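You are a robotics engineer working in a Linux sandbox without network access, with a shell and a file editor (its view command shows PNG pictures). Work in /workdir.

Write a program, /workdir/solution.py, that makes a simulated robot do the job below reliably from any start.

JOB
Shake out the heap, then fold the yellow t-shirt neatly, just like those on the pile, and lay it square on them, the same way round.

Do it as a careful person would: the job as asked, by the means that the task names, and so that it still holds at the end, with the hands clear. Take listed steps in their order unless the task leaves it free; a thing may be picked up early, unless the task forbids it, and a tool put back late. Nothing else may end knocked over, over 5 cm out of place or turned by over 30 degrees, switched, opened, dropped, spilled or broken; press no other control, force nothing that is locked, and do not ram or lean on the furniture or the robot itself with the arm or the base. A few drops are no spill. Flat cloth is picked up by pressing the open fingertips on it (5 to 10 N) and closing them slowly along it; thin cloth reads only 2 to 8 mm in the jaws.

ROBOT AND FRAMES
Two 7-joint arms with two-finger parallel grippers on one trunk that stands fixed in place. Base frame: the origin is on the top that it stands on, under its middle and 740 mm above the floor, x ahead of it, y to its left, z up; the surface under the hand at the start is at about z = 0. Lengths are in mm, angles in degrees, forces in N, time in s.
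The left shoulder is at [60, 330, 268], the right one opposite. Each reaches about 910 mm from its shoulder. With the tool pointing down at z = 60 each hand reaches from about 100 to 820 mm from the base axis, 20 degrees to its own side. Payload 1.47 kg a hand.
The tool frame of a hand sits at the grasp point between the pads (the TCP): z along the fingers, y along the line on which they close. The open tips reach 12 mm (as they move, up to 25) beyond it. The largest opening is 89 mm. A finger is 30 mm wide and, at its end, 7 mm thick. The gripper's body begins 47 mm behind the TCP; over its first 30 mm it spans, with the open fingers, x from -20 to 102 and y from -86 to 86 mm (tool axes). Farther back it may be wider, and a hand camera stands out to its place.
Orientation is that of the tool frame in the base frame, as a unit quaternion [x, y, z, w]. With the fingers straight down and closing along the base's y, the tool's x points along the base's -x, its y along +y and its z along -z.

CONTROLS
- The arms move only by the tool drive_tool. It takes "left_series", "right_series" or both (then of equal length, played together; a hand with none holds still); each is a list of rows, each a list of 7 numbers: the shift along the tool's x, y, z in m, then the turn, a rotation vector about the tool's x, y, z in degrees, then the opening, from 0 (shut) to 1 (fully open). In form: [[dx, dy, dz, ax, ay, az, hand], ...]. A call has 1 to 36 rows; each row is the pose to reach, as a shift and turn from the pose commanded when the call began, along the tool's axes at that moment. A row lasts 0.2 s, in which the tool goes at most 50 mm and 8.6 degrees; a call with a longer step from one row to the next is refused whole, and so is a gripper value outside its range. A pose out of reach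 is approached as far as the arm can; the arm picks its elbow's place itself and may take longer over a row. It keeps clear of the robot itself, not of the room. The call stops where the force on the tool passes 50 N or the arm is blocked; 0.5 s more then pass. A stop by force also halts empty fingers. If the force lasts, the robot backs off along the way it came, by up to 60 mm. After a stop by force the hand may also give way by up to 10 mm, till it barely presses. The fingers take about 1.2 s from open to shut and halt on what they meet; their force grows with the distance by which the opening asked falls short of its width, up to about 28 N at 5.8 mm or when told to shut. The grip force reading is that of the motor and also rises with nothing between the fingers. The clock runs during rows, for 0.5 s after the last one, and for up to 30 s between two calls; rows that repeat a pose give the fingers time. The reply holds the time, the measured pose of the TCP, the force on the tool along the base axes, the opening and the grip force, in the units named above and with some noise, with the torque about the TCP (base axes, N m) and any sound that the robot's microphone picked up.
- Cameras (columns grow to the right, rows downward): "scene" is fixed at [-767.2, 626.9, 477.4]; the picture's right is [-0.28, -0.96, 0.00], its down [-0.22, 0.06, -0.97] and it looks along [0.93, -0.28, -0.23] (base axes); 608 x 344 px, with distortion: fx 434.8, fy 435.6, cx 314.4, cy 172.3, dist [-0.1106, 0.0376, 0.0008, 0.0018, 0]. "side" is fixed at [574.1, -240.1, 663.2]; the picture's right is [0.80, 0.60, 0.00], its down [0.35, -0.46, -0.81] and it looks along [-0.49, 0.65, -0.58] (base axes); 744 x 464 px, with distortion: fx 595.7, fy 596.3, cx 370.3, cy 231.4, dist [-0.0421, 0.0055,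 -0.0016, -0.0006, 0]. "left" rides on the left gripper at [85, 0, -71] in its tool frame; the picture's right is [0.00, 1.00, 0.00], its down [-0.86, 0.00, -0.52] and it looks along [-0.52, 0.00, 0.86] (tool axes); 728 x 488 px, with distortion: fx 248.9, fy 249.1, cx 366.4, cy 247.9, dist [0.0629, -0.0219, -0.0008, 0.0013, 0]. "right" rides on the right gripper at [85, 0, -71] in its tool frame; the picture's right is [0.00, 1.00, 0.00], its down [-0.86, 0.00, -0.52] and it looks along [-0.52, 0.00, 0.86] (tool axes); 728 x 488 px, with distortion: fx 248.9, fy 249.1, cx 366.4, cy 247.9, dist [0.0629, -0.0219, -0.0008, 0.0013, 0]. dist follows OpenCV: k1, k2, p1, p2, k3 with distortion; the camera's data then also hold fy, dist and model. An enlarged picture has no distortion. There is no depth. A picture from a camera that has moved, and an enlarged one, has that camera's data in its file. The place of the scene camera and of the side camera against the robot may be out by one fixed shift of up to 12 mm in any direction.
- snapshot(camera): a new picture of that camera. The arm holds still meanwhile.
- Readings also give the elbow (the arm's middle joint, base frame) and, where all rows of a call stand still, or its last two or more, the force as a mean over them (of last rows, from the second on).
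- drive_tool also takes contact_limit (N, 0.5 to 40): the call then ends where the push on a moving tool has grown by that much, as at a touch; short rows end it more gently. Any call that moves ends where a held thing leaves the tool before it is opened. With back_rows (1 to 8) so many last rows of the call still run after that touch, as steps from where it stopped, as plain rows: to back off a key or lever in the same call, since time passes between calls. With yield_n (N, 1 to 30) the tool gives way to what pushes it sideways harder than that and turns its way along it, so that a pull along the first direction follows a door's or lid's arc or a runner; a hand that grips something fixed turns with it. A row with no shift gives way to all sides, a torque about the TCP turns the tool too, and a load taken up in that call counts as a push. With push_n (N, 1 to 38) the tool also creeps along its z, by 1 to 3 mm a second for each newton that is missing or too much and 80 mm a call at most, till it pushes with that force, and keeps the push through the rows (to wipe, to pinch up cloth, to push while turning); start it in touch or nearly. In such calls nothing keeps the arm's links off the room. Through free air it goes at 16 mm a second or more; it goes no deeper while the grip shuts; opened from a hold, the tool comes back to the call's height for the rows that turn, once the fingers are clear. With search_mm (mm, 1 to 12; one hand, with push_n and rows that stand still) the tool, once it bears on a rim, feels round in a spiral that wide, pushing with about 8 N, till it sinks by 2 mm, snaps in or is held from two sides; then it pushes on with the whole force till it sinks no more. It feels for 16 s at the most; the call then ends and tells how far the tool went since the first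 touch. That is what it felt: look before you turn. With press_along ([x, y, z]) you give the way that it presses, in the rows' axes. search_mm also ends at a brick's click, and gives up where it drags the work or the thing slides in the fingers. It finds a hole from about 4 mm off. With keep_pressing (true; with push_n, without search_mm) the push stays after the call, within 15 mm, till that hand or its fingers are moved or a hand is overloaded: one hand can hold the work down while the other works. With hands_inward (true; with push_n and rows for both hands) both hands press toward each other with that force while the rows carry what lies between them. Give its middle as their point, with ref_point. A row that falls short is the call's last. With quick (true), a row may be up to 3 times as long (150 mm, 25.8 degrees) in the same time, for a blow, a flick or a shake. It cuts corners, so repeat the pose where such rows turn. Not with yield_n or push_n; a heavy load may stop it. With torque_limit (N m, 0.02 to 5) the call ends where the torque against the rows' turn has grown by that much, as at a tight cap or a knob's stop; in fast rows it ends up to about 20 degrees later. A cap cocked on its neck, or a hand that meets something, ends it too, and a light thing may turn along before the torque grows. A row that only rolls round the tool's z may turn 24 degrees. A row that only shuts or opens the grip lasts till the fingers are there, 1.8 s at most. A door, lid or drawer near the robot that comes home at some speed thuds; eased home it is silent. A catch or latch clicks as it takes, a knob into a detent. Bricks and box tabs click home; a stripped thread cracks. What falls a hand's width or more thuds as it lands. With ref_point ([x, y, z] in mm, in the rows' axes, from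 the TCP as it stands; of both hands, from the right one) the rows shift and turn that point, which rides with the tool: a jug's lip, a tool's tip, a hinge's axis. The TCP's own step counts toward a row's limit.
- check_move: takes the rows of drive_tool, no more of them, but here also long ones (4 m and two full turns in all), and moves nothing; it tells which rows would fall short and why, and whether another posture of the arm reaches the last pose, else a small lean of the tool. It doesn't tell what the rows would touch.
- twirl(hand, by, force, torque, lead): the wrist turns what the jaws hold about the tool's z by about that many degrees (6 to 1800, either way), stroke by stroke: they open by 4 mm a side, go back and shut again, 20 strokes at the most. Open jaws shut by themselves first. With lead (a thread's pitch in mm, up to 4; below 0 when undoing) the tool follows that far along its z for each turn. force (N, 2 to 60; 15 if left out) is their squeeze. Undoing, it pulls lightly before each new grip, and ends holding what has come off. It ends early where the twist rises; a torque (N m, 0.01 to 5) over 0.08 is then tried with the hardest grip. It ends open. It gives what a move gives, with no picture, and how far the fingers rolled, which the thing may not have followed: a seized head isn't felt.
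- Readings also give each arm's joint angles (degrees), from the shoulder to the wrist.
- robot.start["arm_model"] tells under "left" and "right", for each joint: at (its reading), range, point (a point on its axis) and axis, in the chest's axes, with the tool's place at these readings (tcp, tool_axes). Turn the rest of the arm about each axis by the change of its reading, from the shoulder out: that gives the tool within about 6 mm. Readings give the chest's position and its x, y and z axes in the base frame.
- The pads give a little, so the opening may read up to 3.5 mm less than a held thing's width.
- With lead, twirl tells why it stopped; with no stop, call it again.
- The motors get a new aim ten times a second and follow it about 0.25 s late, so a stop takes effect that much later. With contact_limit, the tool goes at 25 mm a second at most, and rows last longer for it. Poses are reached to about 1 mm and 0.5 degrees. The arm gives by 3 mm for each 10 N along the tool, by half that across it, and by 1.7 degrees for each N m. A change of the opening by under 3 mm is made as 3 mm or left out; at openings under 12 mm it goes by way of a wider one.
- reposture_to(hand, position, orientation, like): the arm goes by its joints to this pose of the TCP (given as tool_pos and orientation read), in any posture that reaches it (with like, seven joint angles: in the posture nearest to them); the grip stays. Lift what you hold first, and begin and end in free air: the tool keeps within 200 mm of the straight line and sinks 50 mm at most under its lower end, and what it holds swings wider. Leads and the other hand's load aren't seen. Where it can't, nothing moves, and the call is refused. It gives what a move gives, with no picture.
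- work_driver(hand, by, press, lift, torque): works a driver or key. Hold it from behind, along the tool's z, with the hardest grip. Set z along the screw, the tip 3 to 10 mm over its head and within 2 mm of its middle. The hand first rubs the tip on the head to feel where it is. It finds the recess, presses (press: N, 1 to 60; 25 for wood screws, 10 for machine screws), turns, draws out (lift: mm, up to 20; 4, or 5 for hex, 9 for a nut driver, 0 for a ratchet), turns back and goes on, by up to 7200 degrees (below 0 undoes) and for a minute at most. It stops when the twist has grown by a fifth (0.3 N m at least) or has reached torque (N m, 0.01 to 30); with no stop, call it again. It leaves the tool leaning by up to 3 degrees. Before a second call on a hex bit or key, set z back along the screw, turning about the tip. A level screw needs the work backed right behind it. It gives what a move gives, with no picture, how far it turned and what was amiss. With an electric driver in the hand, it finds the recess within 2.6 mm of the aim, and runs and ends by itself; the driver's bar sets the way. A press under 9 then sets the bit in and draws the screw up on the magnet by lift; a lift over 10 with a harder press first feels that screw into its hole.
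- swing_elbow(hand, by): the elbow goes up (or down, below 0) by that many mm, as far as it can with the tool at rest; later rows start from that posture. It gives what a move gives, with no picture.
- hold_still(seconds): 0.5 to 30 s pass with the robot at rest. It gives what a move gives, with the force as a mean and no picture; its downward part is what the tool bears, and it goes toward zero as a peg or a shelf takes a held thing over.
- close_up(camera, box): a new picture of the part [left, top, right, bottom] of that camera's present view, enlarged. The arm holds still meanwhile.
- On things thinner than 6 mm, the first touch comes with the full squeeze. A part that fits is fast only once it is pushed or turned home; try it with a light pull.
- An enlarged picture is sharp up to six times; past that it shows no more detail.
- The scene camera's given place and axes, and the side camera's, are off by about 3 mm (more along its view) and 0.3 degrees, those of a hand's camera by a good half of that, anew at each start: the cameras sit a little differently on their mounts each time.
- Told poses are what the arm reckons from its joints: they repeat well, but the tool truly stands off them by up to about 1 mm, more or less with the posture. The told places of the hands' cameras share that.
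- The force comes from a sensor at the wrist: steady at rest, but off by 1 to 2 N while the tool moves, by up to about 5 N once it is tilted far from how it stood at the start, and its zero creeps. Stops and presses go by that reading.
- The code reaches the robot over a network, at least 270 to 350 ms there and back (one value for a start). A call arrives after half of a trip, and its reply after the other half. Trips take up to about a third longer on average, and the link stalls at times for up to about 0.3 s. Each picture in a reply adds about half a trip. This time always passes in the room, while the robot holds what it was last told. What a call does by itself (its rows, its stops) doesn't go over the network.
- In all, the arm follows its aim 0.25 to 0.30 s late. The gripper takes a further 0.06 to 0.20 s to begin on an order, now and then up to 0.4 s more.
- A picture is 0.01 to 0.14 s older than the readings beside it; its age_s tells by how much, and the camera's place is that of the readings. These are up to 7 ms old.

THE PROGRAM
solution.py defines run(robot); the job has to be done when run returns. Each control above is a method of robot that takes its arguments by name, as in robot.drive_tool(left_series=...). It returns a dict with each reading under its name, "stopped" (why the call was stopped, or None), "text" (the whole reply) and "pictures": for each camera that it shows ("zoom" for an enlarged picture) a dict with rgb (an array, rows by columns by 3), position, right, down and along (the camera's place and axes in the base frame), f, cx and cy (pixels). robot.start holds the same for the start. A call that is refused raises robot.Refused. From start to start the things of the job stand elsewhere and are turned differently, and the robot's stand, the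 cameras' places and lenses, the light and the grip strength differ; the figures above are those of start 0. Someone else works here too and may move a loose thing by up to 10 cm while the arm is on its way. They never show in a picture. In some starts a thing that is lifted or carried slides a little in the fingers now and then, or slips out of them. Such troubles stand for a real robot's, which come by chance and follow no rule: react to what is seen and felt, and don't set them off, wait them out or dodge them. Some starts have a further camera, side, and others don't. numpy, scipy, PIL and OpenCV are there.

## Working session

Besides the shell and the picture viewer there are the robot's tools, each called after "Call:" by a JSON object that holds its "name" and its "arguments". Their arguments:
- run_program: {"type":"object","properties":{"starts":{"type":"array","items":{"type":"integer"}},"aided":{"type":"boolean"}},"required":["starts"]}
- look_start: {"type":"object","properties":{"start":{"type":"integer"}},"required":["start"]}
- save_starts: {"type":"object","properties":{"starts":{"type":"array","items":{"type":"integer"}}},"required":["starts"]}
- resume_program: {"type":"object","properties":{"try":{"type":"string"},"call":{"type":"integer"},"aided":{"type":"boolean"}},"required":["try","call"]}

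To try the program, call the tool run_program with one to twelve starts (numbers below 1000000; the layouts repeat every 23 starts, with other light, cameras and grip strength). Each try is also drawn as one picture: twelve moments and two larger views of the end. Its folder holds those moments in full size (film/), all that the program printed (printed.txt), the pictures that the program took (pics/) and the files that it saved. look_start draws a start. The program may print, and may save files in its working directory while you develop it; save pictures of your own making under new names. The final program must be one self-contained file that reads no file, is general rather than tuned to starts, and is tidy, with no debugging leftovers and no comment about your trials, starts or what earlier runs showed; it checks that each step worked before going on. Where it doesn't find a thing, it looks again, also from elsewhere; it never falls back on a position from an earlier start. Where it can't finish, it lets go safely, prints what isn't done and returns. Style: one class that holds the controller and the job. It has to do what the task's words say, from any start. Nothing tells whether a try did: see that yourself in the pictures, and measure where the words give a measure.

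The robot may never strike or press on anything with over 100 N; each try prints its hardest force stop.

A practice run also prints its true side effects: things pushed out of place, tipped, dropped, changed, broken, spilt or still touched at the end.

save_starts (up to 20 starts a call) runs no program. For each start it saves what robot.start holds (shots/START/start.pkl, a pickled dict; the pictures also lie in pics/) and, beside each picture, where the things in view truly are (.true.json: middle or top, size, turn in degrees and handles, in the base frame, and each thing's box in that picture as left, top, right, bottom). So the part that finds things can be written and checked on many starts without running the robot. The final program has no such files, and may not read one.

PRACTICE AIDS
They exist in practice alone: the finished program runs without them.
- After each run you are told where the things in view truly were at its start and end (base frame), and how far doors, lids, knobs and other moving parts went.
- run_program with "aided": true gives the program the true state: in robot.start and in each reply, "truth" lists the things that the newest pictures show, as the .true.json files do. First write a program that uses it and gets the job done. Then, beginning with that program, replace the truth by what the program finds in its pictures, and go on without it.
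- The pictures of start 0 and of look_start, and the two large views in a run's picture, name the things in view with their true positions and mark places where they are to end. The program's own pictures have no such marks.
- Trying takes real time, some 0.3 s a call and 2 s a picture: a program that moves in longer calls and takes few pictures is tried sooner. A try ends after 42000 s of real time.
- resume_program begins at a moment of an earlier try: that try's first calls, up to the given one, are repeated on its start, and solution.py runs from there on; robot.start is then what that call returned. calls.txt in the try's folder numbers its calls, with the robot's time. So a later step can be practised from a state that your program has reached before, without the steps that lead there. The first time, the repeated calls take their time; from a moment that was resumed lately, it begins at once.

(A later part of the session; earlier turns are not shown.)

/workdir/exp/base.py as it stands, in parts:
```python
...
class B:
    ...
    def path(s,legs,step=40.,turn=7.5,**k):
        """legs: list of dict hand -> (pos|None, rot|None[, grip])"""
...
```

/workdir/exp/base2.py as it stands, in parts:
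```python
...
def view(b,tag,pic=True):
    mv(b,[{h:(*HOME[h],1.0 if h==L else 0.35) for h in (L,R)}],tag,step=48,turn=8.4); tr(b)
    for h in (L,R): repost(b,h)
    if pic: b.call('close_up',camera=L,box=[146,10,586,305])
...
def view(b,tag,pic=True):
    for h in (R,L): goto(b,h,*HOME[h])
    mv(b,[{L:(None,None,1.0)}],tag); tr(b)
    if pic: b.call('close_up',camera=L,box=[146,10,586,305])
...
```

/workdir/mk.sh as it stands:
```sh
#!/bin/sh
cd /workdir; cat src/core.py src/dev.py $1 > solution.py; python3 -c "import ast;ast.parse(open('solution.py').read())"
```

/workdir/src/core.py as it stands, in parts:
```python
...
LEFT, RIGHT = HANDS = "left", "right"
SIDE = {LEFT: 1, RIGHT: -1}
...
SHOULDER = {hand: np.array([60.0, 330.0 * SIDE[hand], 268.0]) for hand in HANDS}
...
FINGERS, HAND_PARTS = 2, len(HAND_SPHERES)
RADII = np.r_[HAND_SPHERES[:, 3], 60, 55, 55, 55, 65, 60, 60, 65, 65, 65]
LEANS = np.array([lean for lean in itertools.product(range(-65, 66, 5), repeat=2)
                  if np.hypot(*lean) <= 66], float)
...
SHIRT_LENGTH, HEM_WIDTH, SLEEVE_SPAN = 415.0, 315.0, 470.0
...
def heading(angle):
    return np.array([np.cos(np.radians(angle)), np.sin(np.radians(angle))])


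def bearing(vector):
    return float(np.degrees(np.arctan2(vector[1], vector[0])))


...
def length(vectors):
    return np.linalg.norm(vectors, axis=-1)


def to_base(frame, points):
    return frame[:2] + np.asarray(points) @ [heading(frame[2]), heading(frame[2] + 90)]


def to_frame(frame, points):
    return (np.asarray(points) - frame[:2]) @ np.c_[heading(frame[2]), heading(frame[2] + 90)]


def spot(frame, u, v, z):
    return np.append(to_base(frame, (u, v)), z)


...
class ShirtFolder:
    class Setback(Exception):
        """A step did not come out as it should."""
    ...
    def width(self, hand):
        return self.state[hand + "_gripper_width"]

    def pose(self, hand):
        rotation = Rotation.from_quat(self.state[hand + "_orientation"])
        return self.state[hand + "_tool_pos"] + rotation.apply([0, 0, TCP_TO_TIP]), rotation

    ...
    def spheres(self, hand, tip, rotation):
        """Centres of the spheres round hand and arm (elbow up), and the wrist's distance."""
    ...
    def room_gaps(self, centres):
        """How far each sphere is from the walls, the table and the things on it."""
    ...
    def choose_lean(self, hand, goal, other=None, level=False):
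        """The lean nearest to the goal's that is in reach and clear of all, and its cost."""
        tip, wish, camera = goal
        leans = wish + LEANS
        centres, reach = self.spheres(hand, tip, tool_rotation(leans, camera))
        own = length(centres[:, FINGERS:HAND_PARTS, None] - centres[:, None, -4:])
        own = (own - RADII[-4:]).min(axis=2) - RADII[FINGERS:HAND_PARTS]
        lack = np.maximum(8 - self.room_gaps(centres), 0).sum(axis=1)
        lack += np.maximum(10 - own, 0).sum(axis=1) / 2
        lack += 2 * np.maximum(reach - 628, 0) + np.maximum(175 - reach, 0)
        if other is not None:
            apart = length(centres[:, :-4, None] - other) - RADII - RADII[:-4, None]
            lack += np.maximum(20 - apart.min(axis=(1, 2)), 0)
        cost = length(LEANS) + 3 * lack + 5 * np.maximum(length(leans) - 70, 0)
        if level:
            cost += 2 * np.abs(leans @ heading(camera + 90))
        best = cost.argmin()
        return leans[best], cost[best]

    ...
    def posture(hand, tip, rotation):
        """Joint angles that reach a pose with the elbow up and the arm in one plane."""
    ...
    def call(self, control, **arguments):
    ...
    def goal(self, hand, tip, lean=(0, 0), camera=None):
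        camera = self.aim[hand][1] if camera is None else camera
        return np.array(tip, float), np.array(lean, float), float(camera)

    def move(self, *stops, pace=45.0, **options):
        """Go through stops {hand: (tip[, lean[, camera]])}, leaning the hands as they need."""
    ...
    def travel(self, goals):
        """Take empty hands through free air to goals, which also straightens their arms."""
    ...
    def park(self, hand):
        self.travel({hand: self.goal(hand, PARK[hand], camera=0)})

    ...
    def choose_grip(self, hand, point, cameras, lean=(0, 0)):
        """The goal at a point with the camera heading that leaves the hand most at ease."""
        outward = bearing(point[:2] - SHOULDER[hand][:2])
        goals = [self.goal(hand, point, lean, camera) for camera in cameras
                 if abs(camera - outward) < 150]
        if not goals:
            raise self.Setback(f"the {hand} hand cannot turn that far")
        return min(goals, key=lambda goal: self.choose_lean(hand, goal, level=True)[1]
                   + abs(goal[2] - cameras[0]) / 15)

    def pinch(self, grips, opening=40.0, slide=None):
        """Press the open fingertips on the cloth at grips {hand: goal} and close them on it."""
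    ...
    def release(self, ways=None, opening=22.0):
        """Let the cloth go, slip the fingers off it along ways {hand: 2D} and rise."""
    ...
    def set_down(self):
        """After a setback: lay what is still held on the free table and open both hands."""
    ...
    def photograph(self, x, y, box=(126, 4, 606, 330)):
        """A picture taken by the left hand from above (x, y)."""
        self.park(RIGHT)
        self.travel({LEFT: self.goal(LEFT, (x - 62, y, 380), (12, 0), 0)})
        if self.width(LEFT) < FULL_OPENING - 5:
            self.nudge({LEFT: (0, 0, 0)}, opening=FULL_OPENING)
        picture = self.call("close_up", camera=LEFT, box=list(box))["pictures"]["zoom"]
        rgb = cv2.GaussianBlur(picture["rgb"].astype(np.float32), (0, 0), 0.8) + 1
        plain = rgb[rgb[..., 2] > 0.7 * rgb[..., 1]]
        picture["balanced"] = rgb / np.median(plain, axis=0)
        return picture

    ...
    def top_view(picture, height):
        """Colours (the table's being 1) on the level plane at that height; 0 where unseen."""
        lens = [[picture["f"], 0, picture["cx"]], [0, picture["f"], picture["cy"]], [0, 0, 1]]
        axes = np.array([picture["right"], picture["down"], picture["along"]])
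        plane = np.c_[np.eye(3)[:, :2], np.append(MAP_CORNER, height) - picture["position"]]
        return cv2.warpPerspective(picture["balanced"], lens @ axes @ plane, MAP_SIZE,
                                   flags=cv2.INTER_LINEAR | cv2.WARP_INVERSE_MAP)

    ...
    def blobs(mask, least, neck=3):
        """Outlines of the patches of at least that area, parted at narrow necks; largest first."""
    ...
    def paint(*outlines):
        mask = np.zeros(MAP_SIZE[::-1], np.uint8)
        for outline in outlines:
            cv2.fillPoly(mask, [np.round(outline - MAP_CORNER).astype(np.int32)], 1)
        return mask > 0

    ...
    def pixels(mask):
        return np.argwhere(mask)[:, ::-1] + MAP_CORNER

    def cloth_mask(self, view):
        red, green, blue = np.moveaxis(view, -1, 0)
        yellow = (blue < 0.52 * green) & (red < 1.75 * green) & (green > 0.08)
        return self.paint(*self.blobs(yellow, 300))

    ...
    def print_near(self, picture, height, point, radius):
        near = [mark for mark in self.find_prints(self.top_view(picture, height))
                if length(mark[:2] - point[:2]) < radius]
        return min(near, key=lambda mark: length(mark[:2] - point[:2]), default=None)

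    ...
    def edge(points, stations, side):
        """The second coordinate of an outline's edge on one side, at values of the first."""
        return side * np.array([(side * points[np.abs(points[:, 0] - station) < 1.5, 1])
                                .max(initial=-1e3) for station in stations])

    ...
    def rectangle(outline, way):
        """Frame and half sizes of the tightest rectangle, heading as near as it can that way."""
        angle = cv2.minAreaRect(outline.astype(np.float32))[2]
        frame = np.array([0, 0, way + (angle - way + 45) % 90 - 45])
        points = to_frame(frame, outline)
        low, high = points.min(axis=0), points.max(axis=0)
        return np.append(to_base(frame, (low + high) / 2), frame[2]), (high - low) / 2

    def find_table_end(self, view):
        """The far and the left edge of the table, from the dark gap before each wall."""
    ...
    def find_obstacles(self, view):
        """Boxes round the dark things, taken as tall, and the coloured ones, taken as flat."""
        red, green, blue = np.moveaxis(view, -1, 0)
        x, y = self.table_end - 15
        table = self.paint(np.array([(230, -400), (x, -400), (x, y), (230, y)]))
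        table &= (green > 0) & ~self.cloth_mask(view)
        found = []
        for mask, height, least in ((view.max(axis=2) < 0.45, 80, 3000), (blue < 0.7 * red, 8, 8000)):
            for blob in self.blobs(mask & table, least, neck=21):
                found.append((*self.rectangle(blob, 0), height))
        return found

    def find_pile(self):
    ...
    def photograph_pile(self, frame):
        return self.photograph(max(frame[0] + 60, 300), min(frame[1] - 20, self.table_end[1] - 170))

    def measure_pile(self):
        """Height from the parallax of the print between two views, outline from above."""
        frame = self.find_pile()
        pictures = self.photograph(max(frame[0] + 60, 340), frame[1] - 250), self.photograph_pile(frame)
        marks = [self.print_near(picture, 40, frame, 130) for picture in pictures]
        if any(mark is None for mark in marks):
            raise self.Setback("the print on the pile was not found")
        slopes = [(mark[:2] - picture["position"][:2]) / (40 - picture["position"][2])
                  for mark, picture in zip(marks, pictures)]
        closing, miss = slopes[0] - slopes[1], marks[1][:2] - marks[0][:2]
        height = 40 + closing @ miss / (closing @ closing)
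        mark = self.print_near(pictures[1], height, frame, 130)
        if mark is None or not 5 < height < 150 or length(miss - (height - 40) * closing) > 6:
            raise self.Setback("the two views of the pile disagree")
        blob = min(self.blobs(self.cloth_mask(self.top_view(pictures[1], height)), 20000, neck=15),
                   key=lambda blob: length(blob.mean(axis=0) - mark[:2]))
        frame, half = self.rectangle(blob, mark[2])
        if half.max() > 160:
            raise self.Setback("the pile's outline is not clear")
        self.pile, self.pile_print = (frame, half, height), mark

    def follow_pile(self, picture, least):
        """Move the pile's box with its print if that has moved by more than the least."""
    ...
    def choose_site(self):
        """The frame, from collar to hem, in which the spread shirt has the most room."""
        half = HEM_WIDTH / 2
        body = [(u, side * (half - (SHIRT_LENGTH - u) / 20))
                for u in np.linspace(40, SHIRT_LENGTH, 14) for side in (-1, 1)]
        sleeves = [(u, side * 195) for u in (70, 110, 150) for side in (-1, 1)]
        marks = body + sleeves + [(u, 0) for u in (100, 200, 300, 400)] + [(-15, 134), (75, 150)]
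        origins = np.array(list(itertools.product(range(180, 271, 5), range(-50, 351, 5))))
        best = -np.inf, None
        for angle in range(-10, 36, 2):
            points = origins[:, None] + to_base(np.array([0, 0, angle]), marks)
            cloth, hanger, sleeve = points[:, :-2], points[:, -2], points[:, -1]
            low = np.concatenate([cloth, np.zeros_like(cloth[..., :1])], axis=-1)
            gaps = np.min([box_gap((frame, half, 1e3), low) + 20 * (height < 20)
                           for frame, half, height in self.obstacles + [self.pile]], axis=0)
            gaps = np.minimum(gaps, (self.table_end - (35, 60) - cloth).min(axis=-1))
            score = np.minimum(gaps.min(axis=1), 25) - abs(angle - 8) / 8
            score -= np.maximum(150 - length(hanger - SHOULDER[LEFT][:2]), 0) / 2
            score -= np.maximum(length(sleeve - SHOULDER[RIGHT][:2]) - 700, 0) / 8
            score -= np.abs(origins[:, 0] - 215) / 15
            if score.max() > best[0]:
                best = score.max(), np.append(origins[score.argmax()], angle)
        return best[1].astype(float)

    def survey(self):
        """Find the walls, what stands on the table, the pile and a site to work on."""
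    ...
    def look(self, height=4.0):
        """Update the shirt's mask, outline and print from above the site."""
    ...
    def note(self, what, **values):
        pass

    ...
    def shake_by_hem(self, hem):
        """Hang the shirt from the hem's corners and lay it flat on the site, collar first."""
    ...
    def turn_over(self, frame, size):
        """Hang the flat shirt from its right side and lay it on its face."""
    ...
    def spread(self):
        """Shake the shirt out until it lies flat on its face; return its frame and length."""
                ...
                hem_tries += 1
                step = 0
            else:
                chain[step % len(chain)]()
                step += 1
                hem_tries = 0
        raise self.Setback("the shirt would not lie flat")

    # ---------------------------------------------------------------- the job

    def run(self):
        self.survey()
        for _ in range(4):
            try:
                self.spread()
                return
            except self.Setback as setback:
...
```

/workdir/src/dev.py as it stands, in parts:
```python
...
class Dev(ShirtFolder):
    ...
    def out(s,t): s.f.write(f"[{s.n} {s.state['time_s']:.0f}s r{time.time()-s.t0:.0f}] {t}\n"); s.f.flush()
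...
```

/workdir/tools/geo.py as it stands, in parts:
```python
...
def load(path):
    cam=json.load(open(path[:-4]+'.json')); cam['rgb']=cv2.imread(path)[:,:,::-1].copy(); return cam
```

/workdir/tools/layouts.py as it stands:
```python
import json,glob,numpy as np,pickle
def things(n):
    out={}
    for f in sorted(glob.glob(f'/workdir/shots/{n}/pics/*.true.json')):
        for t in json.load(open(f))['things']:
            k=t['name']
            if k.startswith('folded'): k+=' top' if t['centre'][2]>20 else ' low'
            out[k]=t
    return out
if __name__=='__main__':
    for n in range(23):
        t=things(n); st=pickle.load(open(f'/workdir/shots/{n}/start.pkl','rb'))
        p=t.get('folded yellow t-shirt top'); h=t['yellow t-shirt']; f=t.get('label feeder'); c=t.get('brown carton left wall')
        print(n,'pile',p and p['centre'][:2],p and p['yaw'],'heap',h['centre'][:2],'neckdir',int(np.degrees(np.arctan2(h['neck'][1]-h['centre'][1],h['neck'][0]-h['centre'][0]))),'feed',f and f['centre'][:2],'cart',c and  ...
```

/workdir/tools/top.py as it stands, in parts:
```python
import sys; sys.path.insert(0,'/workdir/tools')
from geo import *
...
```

View /workdir/viz/s.png

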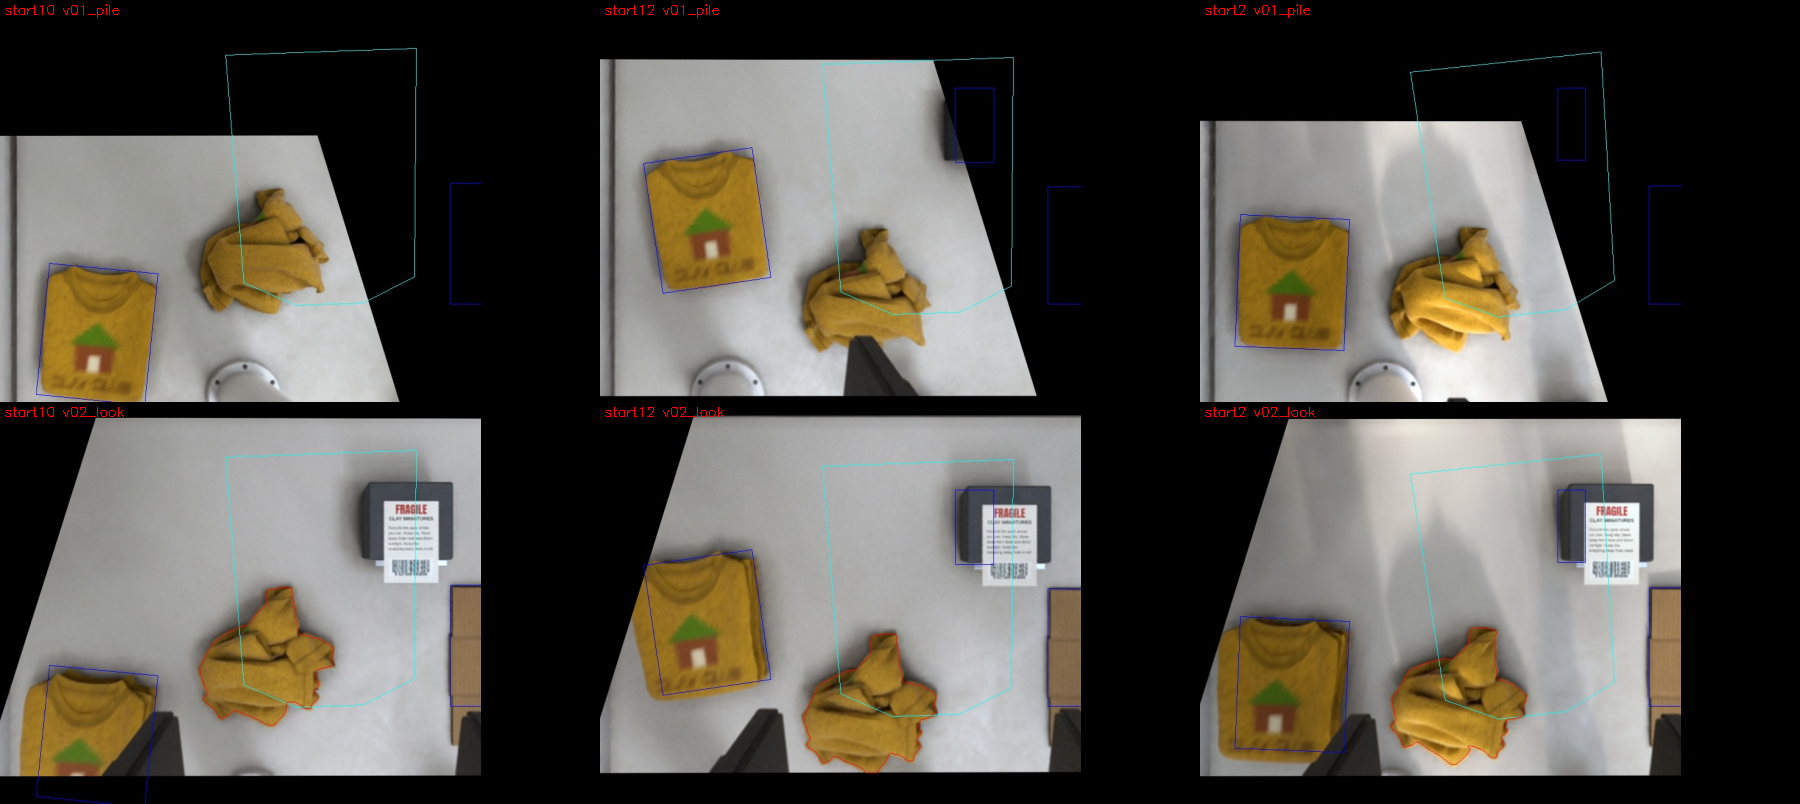

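```bash
cd /workdir && python3 - <<'E'
import re
s=open('src/core.py').read()
s=s.replace('''        picture = self.call("close_up", camera=LEFT, box=list(box))["pictures"]["zoom"]
        rgb = cv2''','''        return self.balance(self.call("close_up", camera=LEFT, box=list(box))["pictures"]["zoom"])

    @staticmethod
    def balance(picture):
        rgb = cv2''')
s=s.replace('''        found = []
        for mask, height, least in ((view.max(axis=2) < 0.45, 80, 3000), (blue < 0.7 * red, 8, 8000)):
            for blob in self.blobs(mask & table, least, neck=21):
                found.append((*self.rectangle(blob, 0), height))
        return found
''','''        tall = [(*self.rectangle(blob, 0), 78)
                for blob in self.blobs(table & (view.mean(axis=2) < 0.55), 2500, neck=7)]
        labels = [(frame - (28, 0, 0), np.maximum(half - (0, 22), 1), height)
                  for frame, half, height in tall]
        flat = [(*self.rectangle(blob, 0), 8)
                for blob in self.blobs(table & (blue < 0.7 * red), 8000, neck=21)]
        return tall + labels + flat
''')
s=s.replace('''for u in np.linspace(40, SHIRT_LENGTH, 14) for side in (-1, 1)]''','''for u in np.linspace(40, SHIRT_LENGTH, 14) for side in np.linspace(-1, 1, 7)]''')
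s=s.replace('''body + sleeves + [(u, 0) for u in (100, 200, 300, 400)] + [(-15''','''body + sleeves + [(-15''')
s=s.replace('''np.abs(leans @ heading(camera + 90))''','''np.abs(LEANS @ heading(camera + 90))''')
s=s.replace("if abs(camera - outward) < 150]","if abs(camera - outward) < 160]")
s=s.replace("self.pile, self.pile_print = (frame, half, height), mark\n\n    def follow","self.pile, self.pile_print = (frame, half, height), mark\n\n    def follow")
a=s.index('    # ---------------------------------------------------------------- the job')
s=s[:a]+'''    # ---------------------------------------------------------------- folding

    def fold_side(self, frame, size, side, half):
        """Turn one side with its sleeve over, about the line that lies half a width out."""
        points = to_frame(frame, self.outline) * (1, side)
        stations = np.arange(70, 141, 5)
        sleeve = stations[(self.edge(points, stations, 1) - np.abs(stations - 90) / 4).argmax()]
        us = {LEFT: size - 24, RIGHT: sleeve}
        edges = {hand: self.edge(points, [u], 1)[0] for hand, u in us.items()}
        outward = side * heading(frame[2] + 90)
        self.pinch({hand: self.choose_grip(hand, spot(frame, u, side * (edges[hand] - 14), 0),
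                                           (frame[2],)) for hand, u in us.items()},
                   opening=36, slide={hand: np.append(-16 * outward, 0) for hand in HANDS})

        def turned(angle):
            stop = {}
            for hand, u in us.items():
                radius = edges[hand] - 30 - half
                v, z = radius * heading(angle) * (1, 0.9) + (half + angle / 26, 4 + angle / 20)
                stop[hand] = spot(frame, u, side * v, z), outward * angle / 5
            return stop

        self.move(*(turned(angle) for angle in range(30, 181, 30)), pace=20)
        self.release({hand: -outward for hand in HANDS})

    def measure_strip(self, frame):
        """Frame (collar to hem), length and edges' offsets of the shirt with its sides turned in."""
        points = to_frame(frame, self.outline)
        low, high = points[:, 0].min(), points[:, 0].max()
        stations = np.linspace(low + 50, high - 20, 12)
        left, right = (self.edge(points, stations, side) for side in (1, -1))
        self.note("strip", low=low, high=high, left=left, right=right)
        slope, offset = np.polyfit(stations, (left + right) / 2, 1)
        origin = to_base(frame, (low, offset + slope * low))
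        return np.append(origin, frame[2] + bearing((1, slope))), high - low, left - right

    def fold_in_half(self, frame, size, top):
        """Lift the collar end and lay it over the hem, so that the top layer is that long."""
        shoulders = dict(zip(HANDS, self.edge(to_frame(frame, self.outline)[:, ::-1], (70, -70), -1)))
        ahead = heading(frame[2])
        self.pinch({hand: self.choose_grip(hand, spot(frame, shoulders[hand] + 14, 70 * SIDE[hand], 0),
                                           (frame[2] + 80 * SIDE[hand],)) for hand in HANDS},
                   opening=40, slide={hand: np.append(18 * ahead, 0) for hand in HANDS})
        held = {hand: shoulders[hand] + 32 for hand in HANDS}

        def across(u, z, lean, sign):
            return {hand: (spot(frame, u + sign * held[hand], 70 * SIDE[hand], z), -lean * ahead)
                    for hand in HANDS}

        self.move(across(0, 60, 5, 1), across(-15, 150, 10, 1), across(-25, 215, 10, 1), pace=30)
        hem = self.find_dragged_hem(frame)
        collar = hem + top - (size - top - 10)
        self.move(across(collar - 170, 195, 20, -1), across(collar - 110, 160, 27, -1),
                  across(collar - 50, 100, 33, -1), across(collar - 15, 50, 40, -1), pace=30)
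        self.move(across(collar - 5, 24, 42, -1), pace=12)
        self.release({hand: ahead for hand in HANDS})

    def find_dragged_hem(self, frame):
        """How far along the frame the hem lies while the collar end is held up."""
        picture = self.call("close_up", camera=LEFT, box=[0, 0, 728, 488])["pictures"]["zoom"]
        cloth = self.cloth_mask(self.top_view(self.balance(picture), 6))
        points = to_frame(frame, self.pixels(cloth))
        points = points[(np.abs(points[:, 1]) < 60) & (points[:, 0] < SHIRT_LENGTH)]
        hem = np.median(self.edge(points[:, ::-1], range(-50, 51, 10), 1))
        self.note("hem", u=hem)
        if not 150 < hem < 340:
            raise self.Setback("the hem was not seen")
        return hem

    def fold(self, frame, size):
        top, width = 2 * self.pile[1] + 8
        for side in (-1, 1):
            self.fold_side(frame, size, side, width / 2)
            self.look()
            strip, strip_size, widths = self.measure_strip(frame)
        self.fold_in_half(strip, strip_size, top)

    # ---------------------------------------------------------------- stacking

    def measure_package(self):
        picture = self.look(height=12)
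        mark = self.print_near(picture, 20, self.outline.mean(axis=0), 80)
        if mark is None:
            raise self.Setback("the folded shirt does not show its print")
        frame, half = self.rectangle(self.outline, mark[2])
        self.note("package", frame=frame, size=2 * half, mark=mark)
        return frame, half, mark

    def stack(self, frame, half):
        """Carry the folded shirt by its two sides and lay it on the pile, collar end first."""
        self.follow_pile(self.photograph_pile(self.pile[0]), least=4)
        pile, _, height = self.pile
        points = to_frame(frame, self.outline)
        edges = {hand: abs(self.edge(points, [0], SIDE[hand])[0]) for hand in HANDS}
        inward = {hand: -SIDE[hand] * heading(frame[2] + 90) for hand in HANDS}
        self.pinch({hand: self.choose_grip(hand, spot(frame, 0, SIDE[hand] * (edges[hand] - 4), 0),
                                           (frame[2],), 15 * inward[hand]) for hand in HANDS},
                   opening=48, slide={hand: np.append(20 * inward[hand], 0) for hand in HANDS})

        def over(place, u, z, pitch=0):
            return {hand: (spot(place, u, SIDE[hand] * (edges[hand] - 23), z),
                           -15 * SIDE[hand] * heading(place[2] + 90) - pitch * heading(place[2]),
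                           place[2]) for hand in HANDS}

        self.move(over(frame, 0, 70), over(frame, 0, height + 115), pace=25)
        self.move(over(pile, 45, height + 115), pace=30)
        self.move(over(pile, 45, height + 75), over(pile, 12, height + 35), over(pile, 0, height + 18),
                  pace=15)
        self.release({hand: SIDE[hand] * heading(pile[2] + 90) for hand in HANDS}, opening=32)

    # ---------------------------------------------------------------- the job

    def run(self):
        self.survey()
        for _ in range(4):
            try:
                self.fold(*self.spread())
                frame, half, mark = self.measure_package()
                self.stack(frame, half)
                self.photograph_pile(self.pile[0])
                return
            except self.Setback as setback:
                self.note("setback " + str(setback))
                self.set_down()


def run(robot):
    ShirtFolder(robot).run()
'''
open('src/core.py','w').write(s)
E
cat > tools/off.py <<'E'
import sys,json,pickle,glob,numpy as np,cv2
sys.path[:0]=['/workdir/src','/workdir/tools']
from core import *
import core
class Dummy:
    class Refused(Exception): pass
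    def __init__(s,n=7): s.start=pickle.load(open(f'/workdir/shots/{n}/start.pkl','rb'))
def pic(path):
    c=json.load(open(path[:-4]+'.json')); c['rgb']=cv2.imread(path)[:,:,::-1].copy(); return ShirtFolder.balance(c)
def fmt(v): return str(np.round(np.array(v,float)).astype(int).tolist()).replace(' ','')
def fromlook(path,cls=ShirtFolder,height=4):
    p=pickle.load(open(path,'rb')); f=cls(Dummy()); f.pile,f.site,f.obstacles,f.table_end,f.pile_print=p['pile'],p['site'],p['obst'],p['end'],p['pp']
    f.photograph=lambda *a,**k: f.balance(p); f.note=lambda w,**v: print('  ',w,{k:fmt(a) for k,a in v.items()}); f.picture=f.look(height); return f
E
cat > /tmp/a.py <<'E'
import sys,time; sys.path.insert(0,'/workdir/tools')
from off import *
for s,pile in ((10,(181,587,-6)),(2,(265,489,-2)),(12,(368,365,8))):
    f=ShirtFolder(Dummy()); p=pic(sorted(glob.glob(f'/workdir/runs/026_start{s}/pics/*zoom.png'))[0]); v=f.top_view(p,0)
    f.table_end=f.find_table_end(v); f.obstacles=f.find_obstacles(v); f.pile=(np.array(pile,float),np.array([108,90.]),36)
    t=time.time(); print(s,[(fmt(a),fmt(b),c) for a,b,c in f.obstacles],f.choose_site(),time.time()-t)
E
python3 /tmp/a.py
```

```text
10 [('[530,81,0]', '[64,84]', 78), ('[502,81,0]', '[64,62]', 78), ('[329,-192,0]', '[99,200]', 8)] [240. 325.   2.] 1.7042033672332764
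2 [('[526,-35,0]', '[63,91]', 78), ('[498,-35,0]', '[63,69]', 78), ('[327,-248,0]', '[97,152]', 8)] [185.  75.  32.] 1.5183143615722656
12 [('[525,-138,0]', '[64,100]', 78), ('[497,-138,0]', '[64,78]', 78), ('[326,-297,0]', '[96,103]', 8)] [180.  25.  18.] 1.5333733558654785
```

```bash
cd /workdir && cat > /tmp/a.py <<'E'
import sys,time; sys.path.insert(0,'/workdir/tools')
from off import *
np.set_printoptions(linewidth=250,precision=2,suppress=True)
for s,fy in ((10,149),(2,49),(12,-51)):
    f=ShirtFolder(Dummy())
    for k in (0,-1):
        p=pic(sorted(glob.glob(f'/workdir/runs/026_start{s}/pics/*zoom.png'))[k]); v=f.top_view(p,0); g=v.mean(2)
        print(s,k,g[fy+400+30:fy+400-60:-4,500:560].mean(1)); print('   x',g[fy+400-38:fy+400-28,440:630:8].mean(0))
E
python3 /tmp/a.py
```

```text
10 0 [0.8  0.76 0.71 0.63 0.54 0.43 0.34 0.24 0.24 0.26 0.27 0.28 0.42 0.47 0.47 0.48 0.48 0.51 1.27 1.34 1.26 1.27 1.29]
   x [1.02 0.94 1.51 0.71 0.49 0.49 0.49 0.49 0.48 0.49 0.49 0.48 0.48 0.48 0.46 0.47 0.46 0.46 0.45 0.41 0.63 0.74 0.8  0.86]
10 -1 [0.77 0.74 0.67 0.61 0.53 0.42 0.31 0.26 0.28 0.28 0.34 0.44 0.44 0.45 0.45 0.45 1.   1.31 1.25 1.24 1.23 1.13 1.19]
   x [1.15 1.12 1.06 1.25 0.85 0.89 0.87 0.9  0.87 0.88 0.87 0.86 0.88 0.86 0.84 0.87 0.55 0.43 0.43 0.43 0.58 0.7  0.78 0.83]
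2 0 [0.98 0.94 0.9  0.87 0.8  0.7  0.57 0.4  0.28 0.19 0.22 0.24 0.26 0.26 0.26 0.26 0.26 0.31 0.45 0.49 0.49 0.5  0.5 ]
   x [1.07 0.99 0.89 0.43 0.28 0.28 0.27 0.27 0.27 0.27 0.27 0.27 0.27 0.27 0.27 0.27 0.27 0.27 0.29 0.67 0.8  0.87 0.92 0.98]
2 -1 [0.85 0.82 0.79 0.76 0.71 0.62 0.49 0.34 0.26 0.28 0.31 0.28 0.35 0.41 0.42 0.42 0.42 0.42 1.25 1.36 1.29 1.29 1.32]
   x [0.94 0.89 0.82 1.06 0.43 0.42 0.42 0.42 0.41 0.42 0.43 0.42 0.43 0.42 0.42 0.42 0.42 0.42 0.42 0.43 0.7  0.76 0.82 0.88]
12 0 [0.9  0.85 0.81 0.74 0.63 0.48 0.37 0.27 0.16 0.18 0.21 0.23 0.24 0.25 0.25 0.25 0.25 0.25 0.25 0.25 0.28 0.41 0.47]
   x [0.95 0.84 0.74 0.4  0.25 0.25 0.25 0.25 0.25 0.25 0.25 0.25 0.25 0.25 0.25 0.27 0.26 0.25 0.41 0.59 0.74 0.81 0.86 0.91]
12 -1 [0.85 0.81 0.77 0.72 0.63 0.52 0.41 0.31 0.27 0.29 0.28 0.38 0.42 0.42 0.43 0.42 0.43 1.24 1.28 1.21 1.22 1.24 1.06]
   x [0.96 0.9  1.14 0.88 0.61 0.61 0.61 0.6  0.61 0.61 0.63 0.63 0.63 0.61 0.63 0.59 0.42 0.43 0.43 0.37 0.69 0.77 0.82 0.85]
```

```bash
cd /workdir && python3 - <<'E'
s=open('src/core.py').read()
s=s.replace('''        tall = [(*self.rectangle(blob, 0), 78)
                for blob in self.blobs(table & (view.mean(axis=2) < 0.55), 2500, neck=7)]
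''','''        dark = self.blobs(table & (view.mean(axis=2) < 0.57), 2500, neck=7)
        shadow = (4, 11)
        tall = [(frame, half - shadow, 78) for frame, half in (self.rectangle(b, 0) for b in dark)]
''')
s=s.replace('''score = np.minimum(gaps.min(axis=1), 25) - abs(angle - 8) / 8
            score -= np.maximum(150 - length(hanger - SHOULDER[LEFT][:2]), 0) / 2
            score -= np.maximum(length(sleeve - SHOULDER[RIGHT][:2]) - 700, 0) / 8''','''gap = gaps.min(axis=1)
            score = np.minimum(gap, 10) + np.minimum(gap, 30) / 4 - abs(angle - 10) / 4
            score -= np.maximum(140 - length(hanger - SHOULDER[LEFT][:2]), 0) / 2
            score -= np.maximum(length(sleeve - SHOULDER[RIGHT][:2]) - 700, 0) / 8''')
s=s.replace("range(180, 271, 5), range(-50, 351, 5)","range(180, 271, 10), range(-50, 351, 5)")
open('src/core.py','w').write(s)
E
cat > tools/fake.py <<'E'
import sys,time; sys.path.insert(0,'/workdir/tools')
from off import *
from layouts import things
class Fake(Dummy):
    def __init__(s,n):
        super().__init__(n); s.st={k:v for k,v in s.start.items() if k!='pictures'}; s.time=0
    def reposture_to(s,hand,position,orientation,like):
        s.st=dict(s.st); s.st[hand+'_tool_pos']=position; s.st[hand+'_orientation']=orientation; s.st['stopped']=None; s.hook('repo',like); return s.st
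    def drive_tool(s,quick=False,**k):
        s.st=dict(s.st); s.st['stopped']=None
        st0=dict(s.st); n=len(k.get('left_series',k.get('right_series'))); assert n<=36
        for i in range(n):
            for h in HANDS:
                if h+'_series' not in k: continue
                row=np.array(k[h+'_series'][i]); prev=np.array(k[h+'_series'][i-1]) if i else np.zeros(7); m=3 if quick else 1
                assert length(row[:3]-prev[:3])<=0.05*m and np.degrees((Rotation.from_rotvec(prev[3:6],degrees=True).inv()*Rotation.from_rotvec(row[3:6],degrees=True)).magnitude())<=8.6*m
                r=Rotation.from_quat(st0[h+'_orientation'])
                s.st[h+'_tool_pos']=(st0[h+'_tool_pos']+r.apply(row[:3]*1000)).tolist(); s.st[h+'_orientation']=(r*Rotation.from_rotvec(row[3:6],degrees=True)).as_quat().tolist(); s.st[h+'_gripper_width']=max(4,row[6]*89)
            s.time+=0.2; s.hook('push' if 'push_n' in k else 'row',None)
        s.time+=0.9
        return s.st
FLAT=[(0,52),(14,0),(0,-52),(35,-135),(70,-185),(160,-178),(150,-146),(415,-157),(415,157),(150,146),(160,178),(70,185),(35,135)]
def dense(P):
    P=np.array(P,float); return np.concatenate([np.linspace(a,b,int(length(a-b))+2) for a,b in zip(P,np.roll(P,-1,0))])
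def setup(n):
    r=Fake(n); f=ShirtFolder(r); t=things(n); p=t['folded yellow t-shirt top']; fy=t['label feeder']['centre'][1]
    f.table_end=np.array([719,fy+645.]); f.pile=(np.array([*p['centre'][:2],p['yaw']+90]),np.array([108,90.]),36); f.pile_print=f.pile[0]
    f.obstacles=[(np.array([526,fy-20,0.]),np.array([60,80.]),78),(np.array([498,fy-20,0.]),np.array([60,58.]),78),(np.array([327,fy-260,0.]),np.array([97,170.]),8)]
    f.site=f.choose_site(); f.follow_pile=lambda *a,**k:None; f.find_dragged_hem=lambda fr:250
    def photo(x,y,box=None):
        f.park(RIGHT); f.travel({LEFT:f.goal(LEFT,(x-62,y,380),(12,0),0)})
    f.photograph=photo
    return r,f,t
def shape(f,P,frame=None):
    f.outline=np.round(to_base(f.site if frame is None else frame,dense(P))).astype(np.int32); f.shirt=f.paint(f.outline)
def trial(n,only=None,verbose=False):
    r,f,t=setup(n); rec=[]
    def hook(kind,like):
        f.state=r.st; S={h:f.spheres(h,*f.pose(h)) for h in HANDS}; row={'kind':kind}
        for h in HANDS:
            c,reach=S[h]; tip,rot=f.pose(h); z=rot.apply([0,0,1]); q=f.posture(h,tip,rot)
            own=(length(c[0,FINGERS:HAND_PARTS,None]-c[0,None,-4:])-RADII[-4:]-RADII[FINGERS:HAND_PARTS,None]).min()
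            row[h]=dict(tip=tip,lean=np.degrees(np.arccos(-z[2])),to=bearing(z),side=np.degrees(np.arcsin(abs(rot.apply([0,1,0])[2]))),room=f.room_gaps(c).min(),own=own,reach=reach[0],j6=q[5],j7=abs(q[6]))
        row['apart']=(length(S[LEFT][0][0][:,None]-S[RIGHT][0][0])-RADII-RADII[:,None]).min(); rec.append(row)
    r.hook=hook; print(n,'site',fmt(f.site),'pile',fmt(f.pile[0]))
    hem=lambda u,w:{h:to_base(f.site,(u,SIDE[h]*w)) for h in HANDS}
    c=np.array([*t['yellow t-shirt']['centre'][:2],0]); strip=[(0,52),(14,0),(0,-52),(20,-93),(415,-93),(415,93),(20,93)]
    pk=np.append(to_base(f.site,(185,0)),f.site[2])
    acts=[('heap',[(90,90),(-90,90),(-90,-90),(90,-90)],c,f.shake_heap),('tip',[(0,-60),(200,-110),(390,25),(200,70)],None,f.shake_by_tip),('diag',[(-15,-75),(200,-110),(435,55),(200,100)],None,f.shake_by_diagonal),
     ('slv',[(-20,10),(110,-210),(435,100),(200,70)],None,f.shake_by_sleeves),('hem',FLAT,None,lambda:f.shake_by_hem(hem(365,157))),('turn',FLAT,None,lambda:f.turn_over(f.site,415)),
     ('right',FLAT,None,lambda:f.fold_side(f.site,415,-1,94)),('left',FLAT,None,lambda:f.fold_side(f.site,415,1,94)),('half',strip,None,lambda:f.fold_in_half(f.site,415,224)),
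     ('stack',[(112,94),(112,-94),(-112,-94),(-112,94)],pk,lambda:f.stack(pk,None))]
    for name,P,fr,act in acts:
        if only and name not in only: continue
        f.photograph(485,f.site[1]+40); rec.clear(); shape(f,P,fr); t0=time.time(); T=r.time; err=''
        try: act()
        except f.Setback as e: err='!!'+str(e); f.held.clear()
        push=[x for x in rec if x['kind']=='push']
        print(f' {name:5} {r.time-T:2.0f}s cpu{time.time()-t0:.1f} apart{min(x["apart"] for x in rec):4.0f} '+' | '.join(f"room{min(x[h]['room'] for x in rec):4.0f} own{min(x[h]['own'] for x in rec):4.0f} reach{min(x[h]['reach'] for x in rec):4.0f}-{max(x[h]['reach'] for x in rec):3.0f} lean{max(x[h]['lean'] for x in rec):3.0f} j6{min(x[h]['j6'] for x in rec):4.0f} j7{max(x[h]['j7'] for x in rec):4.0f} p{push[0][h]['lean'] if push else -1:3.0f}/{push[0][h]['side'] if push else -1:2.0f}" for h in HANDS),err)
        if verbose:
            for x in rec: print('    ',x['kind'],round(x['apart']),*(f"{fmt(x[h]['tip'])} {x[h]['lean']:.0f}>{x[h]['to']:.0f} room{x[h]['room']:.0f} own{x[h]['own']:.0f} re{x[h]['reach']:.0f} j6 {x[h]['j6']:.0f}" for h in HANDS))
if __name__=='__main__':
    ns=[int(a) for a in sys.argv[1].split(',')]
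    for n in ns:
        if len(sys.argv)>2 and sys.argv[2]=='site': r,f,t=setup(n); print(n,fmt(f.site),fmt(f.pile[0]),end=' ; ')
        else: trial(n,sys.argv[2].split(',') if len(sys.argv)>2 and sys.argv[2]!='all' else None,len(sys.argv)>3)
E
python3 tools/fake.py $(seq -s, 0 22) site; echo; python3 tools/fake.py 10,6,7,12
```

```text
0 [230,260,12] [235,574,8] ; 1 [230,260,12] [231,581,0] ; 2 [190,90,28] [266,489,-3] ; 3 [210,50,14] [277,376,5] ; 4 [230,260,12] [289,577,10] ; 5 [200,90,28] [318,478,2] ; 6 [220,275,10] [338,601,0] ; 7 [230,145,16] [365,474,1] ; 8 [190,90,28] [246,481,-4] ; 9 [210,40,16] [325,374,7] ; 10 [220,270,10] [177,584,-6] ; 11 [210,50,14] [282,375,5] ; 12 [180,20,18] [371,363,8] ; 13 [190,90,28] [251,484,-5] ; 14 [200,80,22] [251,435,-6] ; 15 [210,35,18] [325,370,3] ; 16 [210,100,14] [297,431,3] ; 17 [230,255,12] [329,574,10] ; 18 [210,50,14] [270,380,0] ; 19 [210,55,14] [367,390,2] ; 20 [210,40,16] [320,371,-1] ; 21 [210,50,14] [349,379,-6] ; 22 [220,270,10] [208,573,7] ; 
10 site [220,270,10] pile [177,584,-6]
 heap  21s cpu0.5 apart 354 room   3 own  81 reach 177-628 lean 16 j6  32 j7  35 p  5/ 0 | room   3 own 192 reach 371-371 lean  0 j6  83 j7   6 p  0/ 0 
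 tip   17s cpu0.4 apart 401 room   3 own 218 reach 389-594 lean 15 j6  18 j7  40 p  0/ 0 | room   3 own 192 reach 371-371 lean  0 j6  83 j7   6 p  0/ 0 !!no room for the left hand
 diag  19s cpu0.7 apart  21 room   3 own 318 reach 433-527 lean 25 j6  32 j7  24 p  0/ 0 | room   3 own 192 reach 371-573 lean  7 j6  41 j7  73 p  0/ 0 
 slv   21s cpu0.8 apart  63 room   3 own 105 reach 184-588 lean  0 j6  39 j7  20 p  0/ 0 | room   3 own 192 reach 371-627 lean 25 j6  22 j7  51 p 11/ 1 
 hem   23s cpu0.9 apart  84 room   3 own 158 reach 371-528 lean 20 j6  22 j7  85 p  0/ 0 | room   3 own 192 reach 371-642 lean 25 j6  41 j7  57 p 15/15 
 turn  20s cpu0.8 apart  19 room   3 own 324 reach 435-612 lean 20 j6  18 j7  28 p 15/ 3 | room   3 own 192 reach 371-622 lean 20 j6  38 j7  63 p  0/ 0 
 right 14s cpu0.6 apart   8 room   3 own 314 reach 427-482 lean 37 j6  15 j7  26 p 15/ 3 | room   3 own 192 reach 371-649 lean 23 j6  33 j7  65 p  5/ 1 
 left  13s cpu0.5 apart  20 room   3 own 313 reach 440-500 lean 36 j6  38 j7  21 p  0/ 0 | room   3 own 192 reach 371-625 lean 36 j6   4 j7  65 p 27/23 
 half  19s cpu0.6 apart  15 room   3 own  17 reach 167-544 lean 42 j6  45 j7  87 p 27/10 | room   3 own 192 reach 371-646 lean 36 j6  23 j7 142 p 36/20 
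 stack 18s cpu0.7 apart  -8 room  -2 own 107 reach 190-414 lean 32 j6  26 j7  96 p 15/15 | room   3 own 192 reach 371-628 lean 47 j6   9 j7  90 p 15/14 
6 site [220,275,10] pile [338,601,0]
 heap  22s cpu0.5 apart 371 room   3 own  65 reach 178-628 lean 16 j6  39 j7  32 p 10/ 0 | room   3 own 192 reach 371-371 lean  0 j6  83 j7   6 p  0/ 0 
 tip   17s cpu0.4 apart 406 room   3 own 217 reach 388-593 lean 15 j6  18 j7  39 p  0/ 0 | room   3 own 192 reach 371-371 lean  0 j6  83 j7   6 p  0/ 0 !!no room for the left hand
 diag  19s cpu0.7 apart  18 room   3 own 318 reach 433-527 lean 25 j6  32 j7  23 p  0/ 0 | room   3 own 192 reach 371-578 lean  7 j6  41 j7  73 p  0/ 0 
 slv   21s cpu0.8 apart  63 room   3 own 107 reach 186-589 lean  0 j6  38 j7  19 p  0/ 0 | room   3 own 192 reach 371-624 lean 28 j6  34 j7  51 p  5/ 2 
 hem   23s cpu0.8 apart  86 room   3 own 159 reach 373-528 lean 20 j6  22 j7  84 p  0/ 0 | room   3 own 192 reach 371-645 lean 25 j6  42 j7  57 p 11/11 
 turn  20s cpu0.8 apart  19 room   3 own 325 reach 434-612 lean 21 j6  18 j7  27 p 15/ 3 | room   3 own 192 reach 371-625 lean 20 j6  38 j7  63 p  0/ 0 
 right 14s cpu0.6 apart   6 room   3 own 314 reach 426-481 lean 37 j6  15 j7  25 p 15/ 3 | room   3 own 192 reach 371-639 lean 22 j6  33 j7  64 p  5/ 1 
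 left  13s cpu0.5 apart   4 room   3 own 314 reach 441-499 lean 36 j6  38 j7  20 p  0/ 0 | room   3 own 192 reach 371-629 lean 36 j6   4 j7  65 p 29/22 
 half  18s cpu0.6 apart  15 room   3 own  18 reach 161-545 lean 42 j6  45 j7  85 p 30/ 5 | room   3 own 192 reach 371-636 lean 32 j6  23 j7 142 pnan/ 0 
 stack 14s cpu0.6 apart  45 room   3 own 189 reach 262-441 lean 15 j6  26 j7  51 p 15/15 | room   3 own 192 reach 371-651 lean 65 j6   0 j7  73 p 15/15 !!no room for the left hand
7 site [230,145,16] pile [365,474,1]
 heap  22s cpu0.4 apart 252 room   3 own 128 reach 185-628 lean 16 j6  25 j7  51 p  0/ 0 | room   3 own 192 reach 371-371 lean  0 j6  83 j7   6 p  0/ 0 
 tip   22s cpu0.4 apart 276 room  -8 own 259 reach 408-625 lean 25 j6  17 j7  55 p  0/ 0 | room   3 own 192 reach 371-371 lean  0 j6  83 j7   6 p  0/ 0 
 diag  19s cpu0.7 apart  83 room   3 own 312 reach 438-527 lean 30 j6  37 j7  33 p  0/ 0 | room   3 own 192 reach 371-492 lean  0 j6  31 j7  70 p  0/ 0 
 slv   21s cpu0.8 apart  63 room   3 own 101 reach 196-559 lean  5 j6  38 j7  26 p  0/ 0 | room   3 own 192 reach 332-627 lean 20 j6  10 j7  51 p 20/ 0 
 hem   23s cpu0.9 apart  82 room   3 own 148 reach 351-519 lean 20 j6  20 j7 114 p  0/ 0 | room   3 own 192 reach 371-643 lean 20 j6  52 j7  70 p  0/ 0 
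 turn  21s cpu0.8 apart  22 room   3 own 313 reach 437-609 leannan j6  18 j7  40 p 21/ 1 | room   3 own 192 reach 371-604 lean  5 j6  30 j7  54 pnan/ 0 
 right 14s cpu0.6 apart   6 room   3 own 317 reach 420-514 leannan j6   7 j7  41 p 25/ 2 | room   3 own 192 reach 317-606 lean 36 j6   9 j7  59 p 16/ 1 
 left  13s cpu0.5 apart  19 room   3 own 314 reach 434-535 leannan j6  35 j7  36 pnan/ 0 | room   3 own 192 reach 371-619 lean 36 j6  -0 j7  56 pnan/ 0 
 half  18s cpu0.6 apart  17 room   3 own  73 reach 174-528 lean 42 j6  35 j7 135 p 11/ 4 | room   3 own 192 reach 306-627 lean 37 j6  -1 j7 123 p 32/ 4 
 stack 14s cpu0.6 apart  45 room   3 own 170 reach 228-414 lean 15 j6  16 j7  37 p 15/15 | room  -1 own 192 reach 371-626 lean 30 j6  24 j7  64 p 14/14 !!no room for the left hand
12 site [180,20,18] pile [371,363,8]
 heap  21s cpu0.4 apart 168 room   3 own 153 reach 214-624 lean 14 j6  25 j7  68 p  0/ 0 | room   3 own 192 reach 371-371 lean  0 j6  83 j7   6 p  0/ 0 
 tip   21s cpu0.4 apart 163 room   3 own 288 reach 403-626 lean 10 j6  34 j7  71 p  0/ 0 | room   3 own 192 reach 371-371 lean  0 j6  83 j7   6 p  0/ 0 
 diag  19s cpu0.7 apart 168 room   3 own 317 reach 417-627 lean  7 j6  35 j7  28 p  0/ 0 | room   3 own 167 reach 249-431 lean  0 j6  23 j7  71 p  0/ 0 
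 slv   21s cpu0.8 apart  63 room   3 own 101 reach 178-524 lean  0 j6  34 j7  61 p  0/ 0 | room   3 own 192 reach 278-626 lean  5 j6  24 j7  29 p  0/ 0 
 hem   23s cpu0.8 apart  80 room   3 own 120 reach 316-512 lean 20 j6  16 j7 154 p  0/ 0 | room   3 own 192 reach 371-575 lean 20 j6  33 j7  75 p  0/ 0 
 turn  20s cpu0.8 apart  75 room   3 own 304 reach 383-626 lean 11 j6  33 j7  52 p  0/ 0 | room   3 own 190 reach 252-525 lean  0 j6  23 j7  53 p  0/ 0 
 right 13s cpu0.5 apart  53 room   3 own 300 reach 392-559 lean 36 j6   2 j7  53 p  0/ 0 | room   3 own 192 reach 261-471 lean 36 j6  23 j7  58 p  0/ 0 
 left  13s cpu0.5 apart  28 room   3 own 297 reach 375-537 lean 36 j6  30 j7  51 p  0/ 0 | room   3 own 192 reach 276-498 lean 36 j6  -9 j7  56 pnan/ 0 /workdir/tools/fake.py:43: RuntimeWarning: invalid value encountered in arccos
  row[h]=dict(tip=tip,lean=np.degrees(np.arccos(-z[2])),to=bearing(z),side=np.degrees(np.arcsin(abs(rot.apply([0,1,0])[2]))),room=f.room_gaps(c).min(),own=own,reach=reach[0],j6=q[5],j7=abs(q[6]))
Traceback (most recent call last):
  File "/workdir/tools/fake.py", line 66, in <module>
    else: trial(n,sys.argv[2].split(',') if len(sys.argv)>2 and sys.argv[2]!='all' else None,len(sys.argv)>3)
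          ~~~~~^^^^^^^^^^^^^^^^^^^^^^^^^^^^^^^^^^^^^^^^^^^^^^^^^^^^^^^^^^^^^^^^^^^^^^^^^^^^^^^^^^^^^^^^^^^^^^
  File "/workdir/tools/fake.py", line 59, in trial
    print(f' {name:5} {r.time-T:2.0f}s cpu{time.time()-t0:.1f} apart{min(x["apart"] for x in rec):4.0f} '+' | '.join(f"room{min(x[h]['room'] for x in rec):4.0f} own{min(x[h]['own'] for x in rec):4.0f} reach{min(x[h]['reach'] for x in rec):4.0f}-{max(x[h]['reach'] for x in rec):3.0f} lean{max(x[h]['lean'] for x in rec):3.0f} j6{min(x[h]['j6'] for x in rec):4.0f} j7{max(x[h]['j7'] for x in rec):4.0f} p{push[0][h]['lean'] if push else -1:3.0f}/{push[0][h]['side'] if push else -1:2.0f}" for h in HANDS),err)
                                                                     ~~~^^^^^^^^^^^^^^^^^^^^^^^^^
ValueError: min() iterable argument is empty
```

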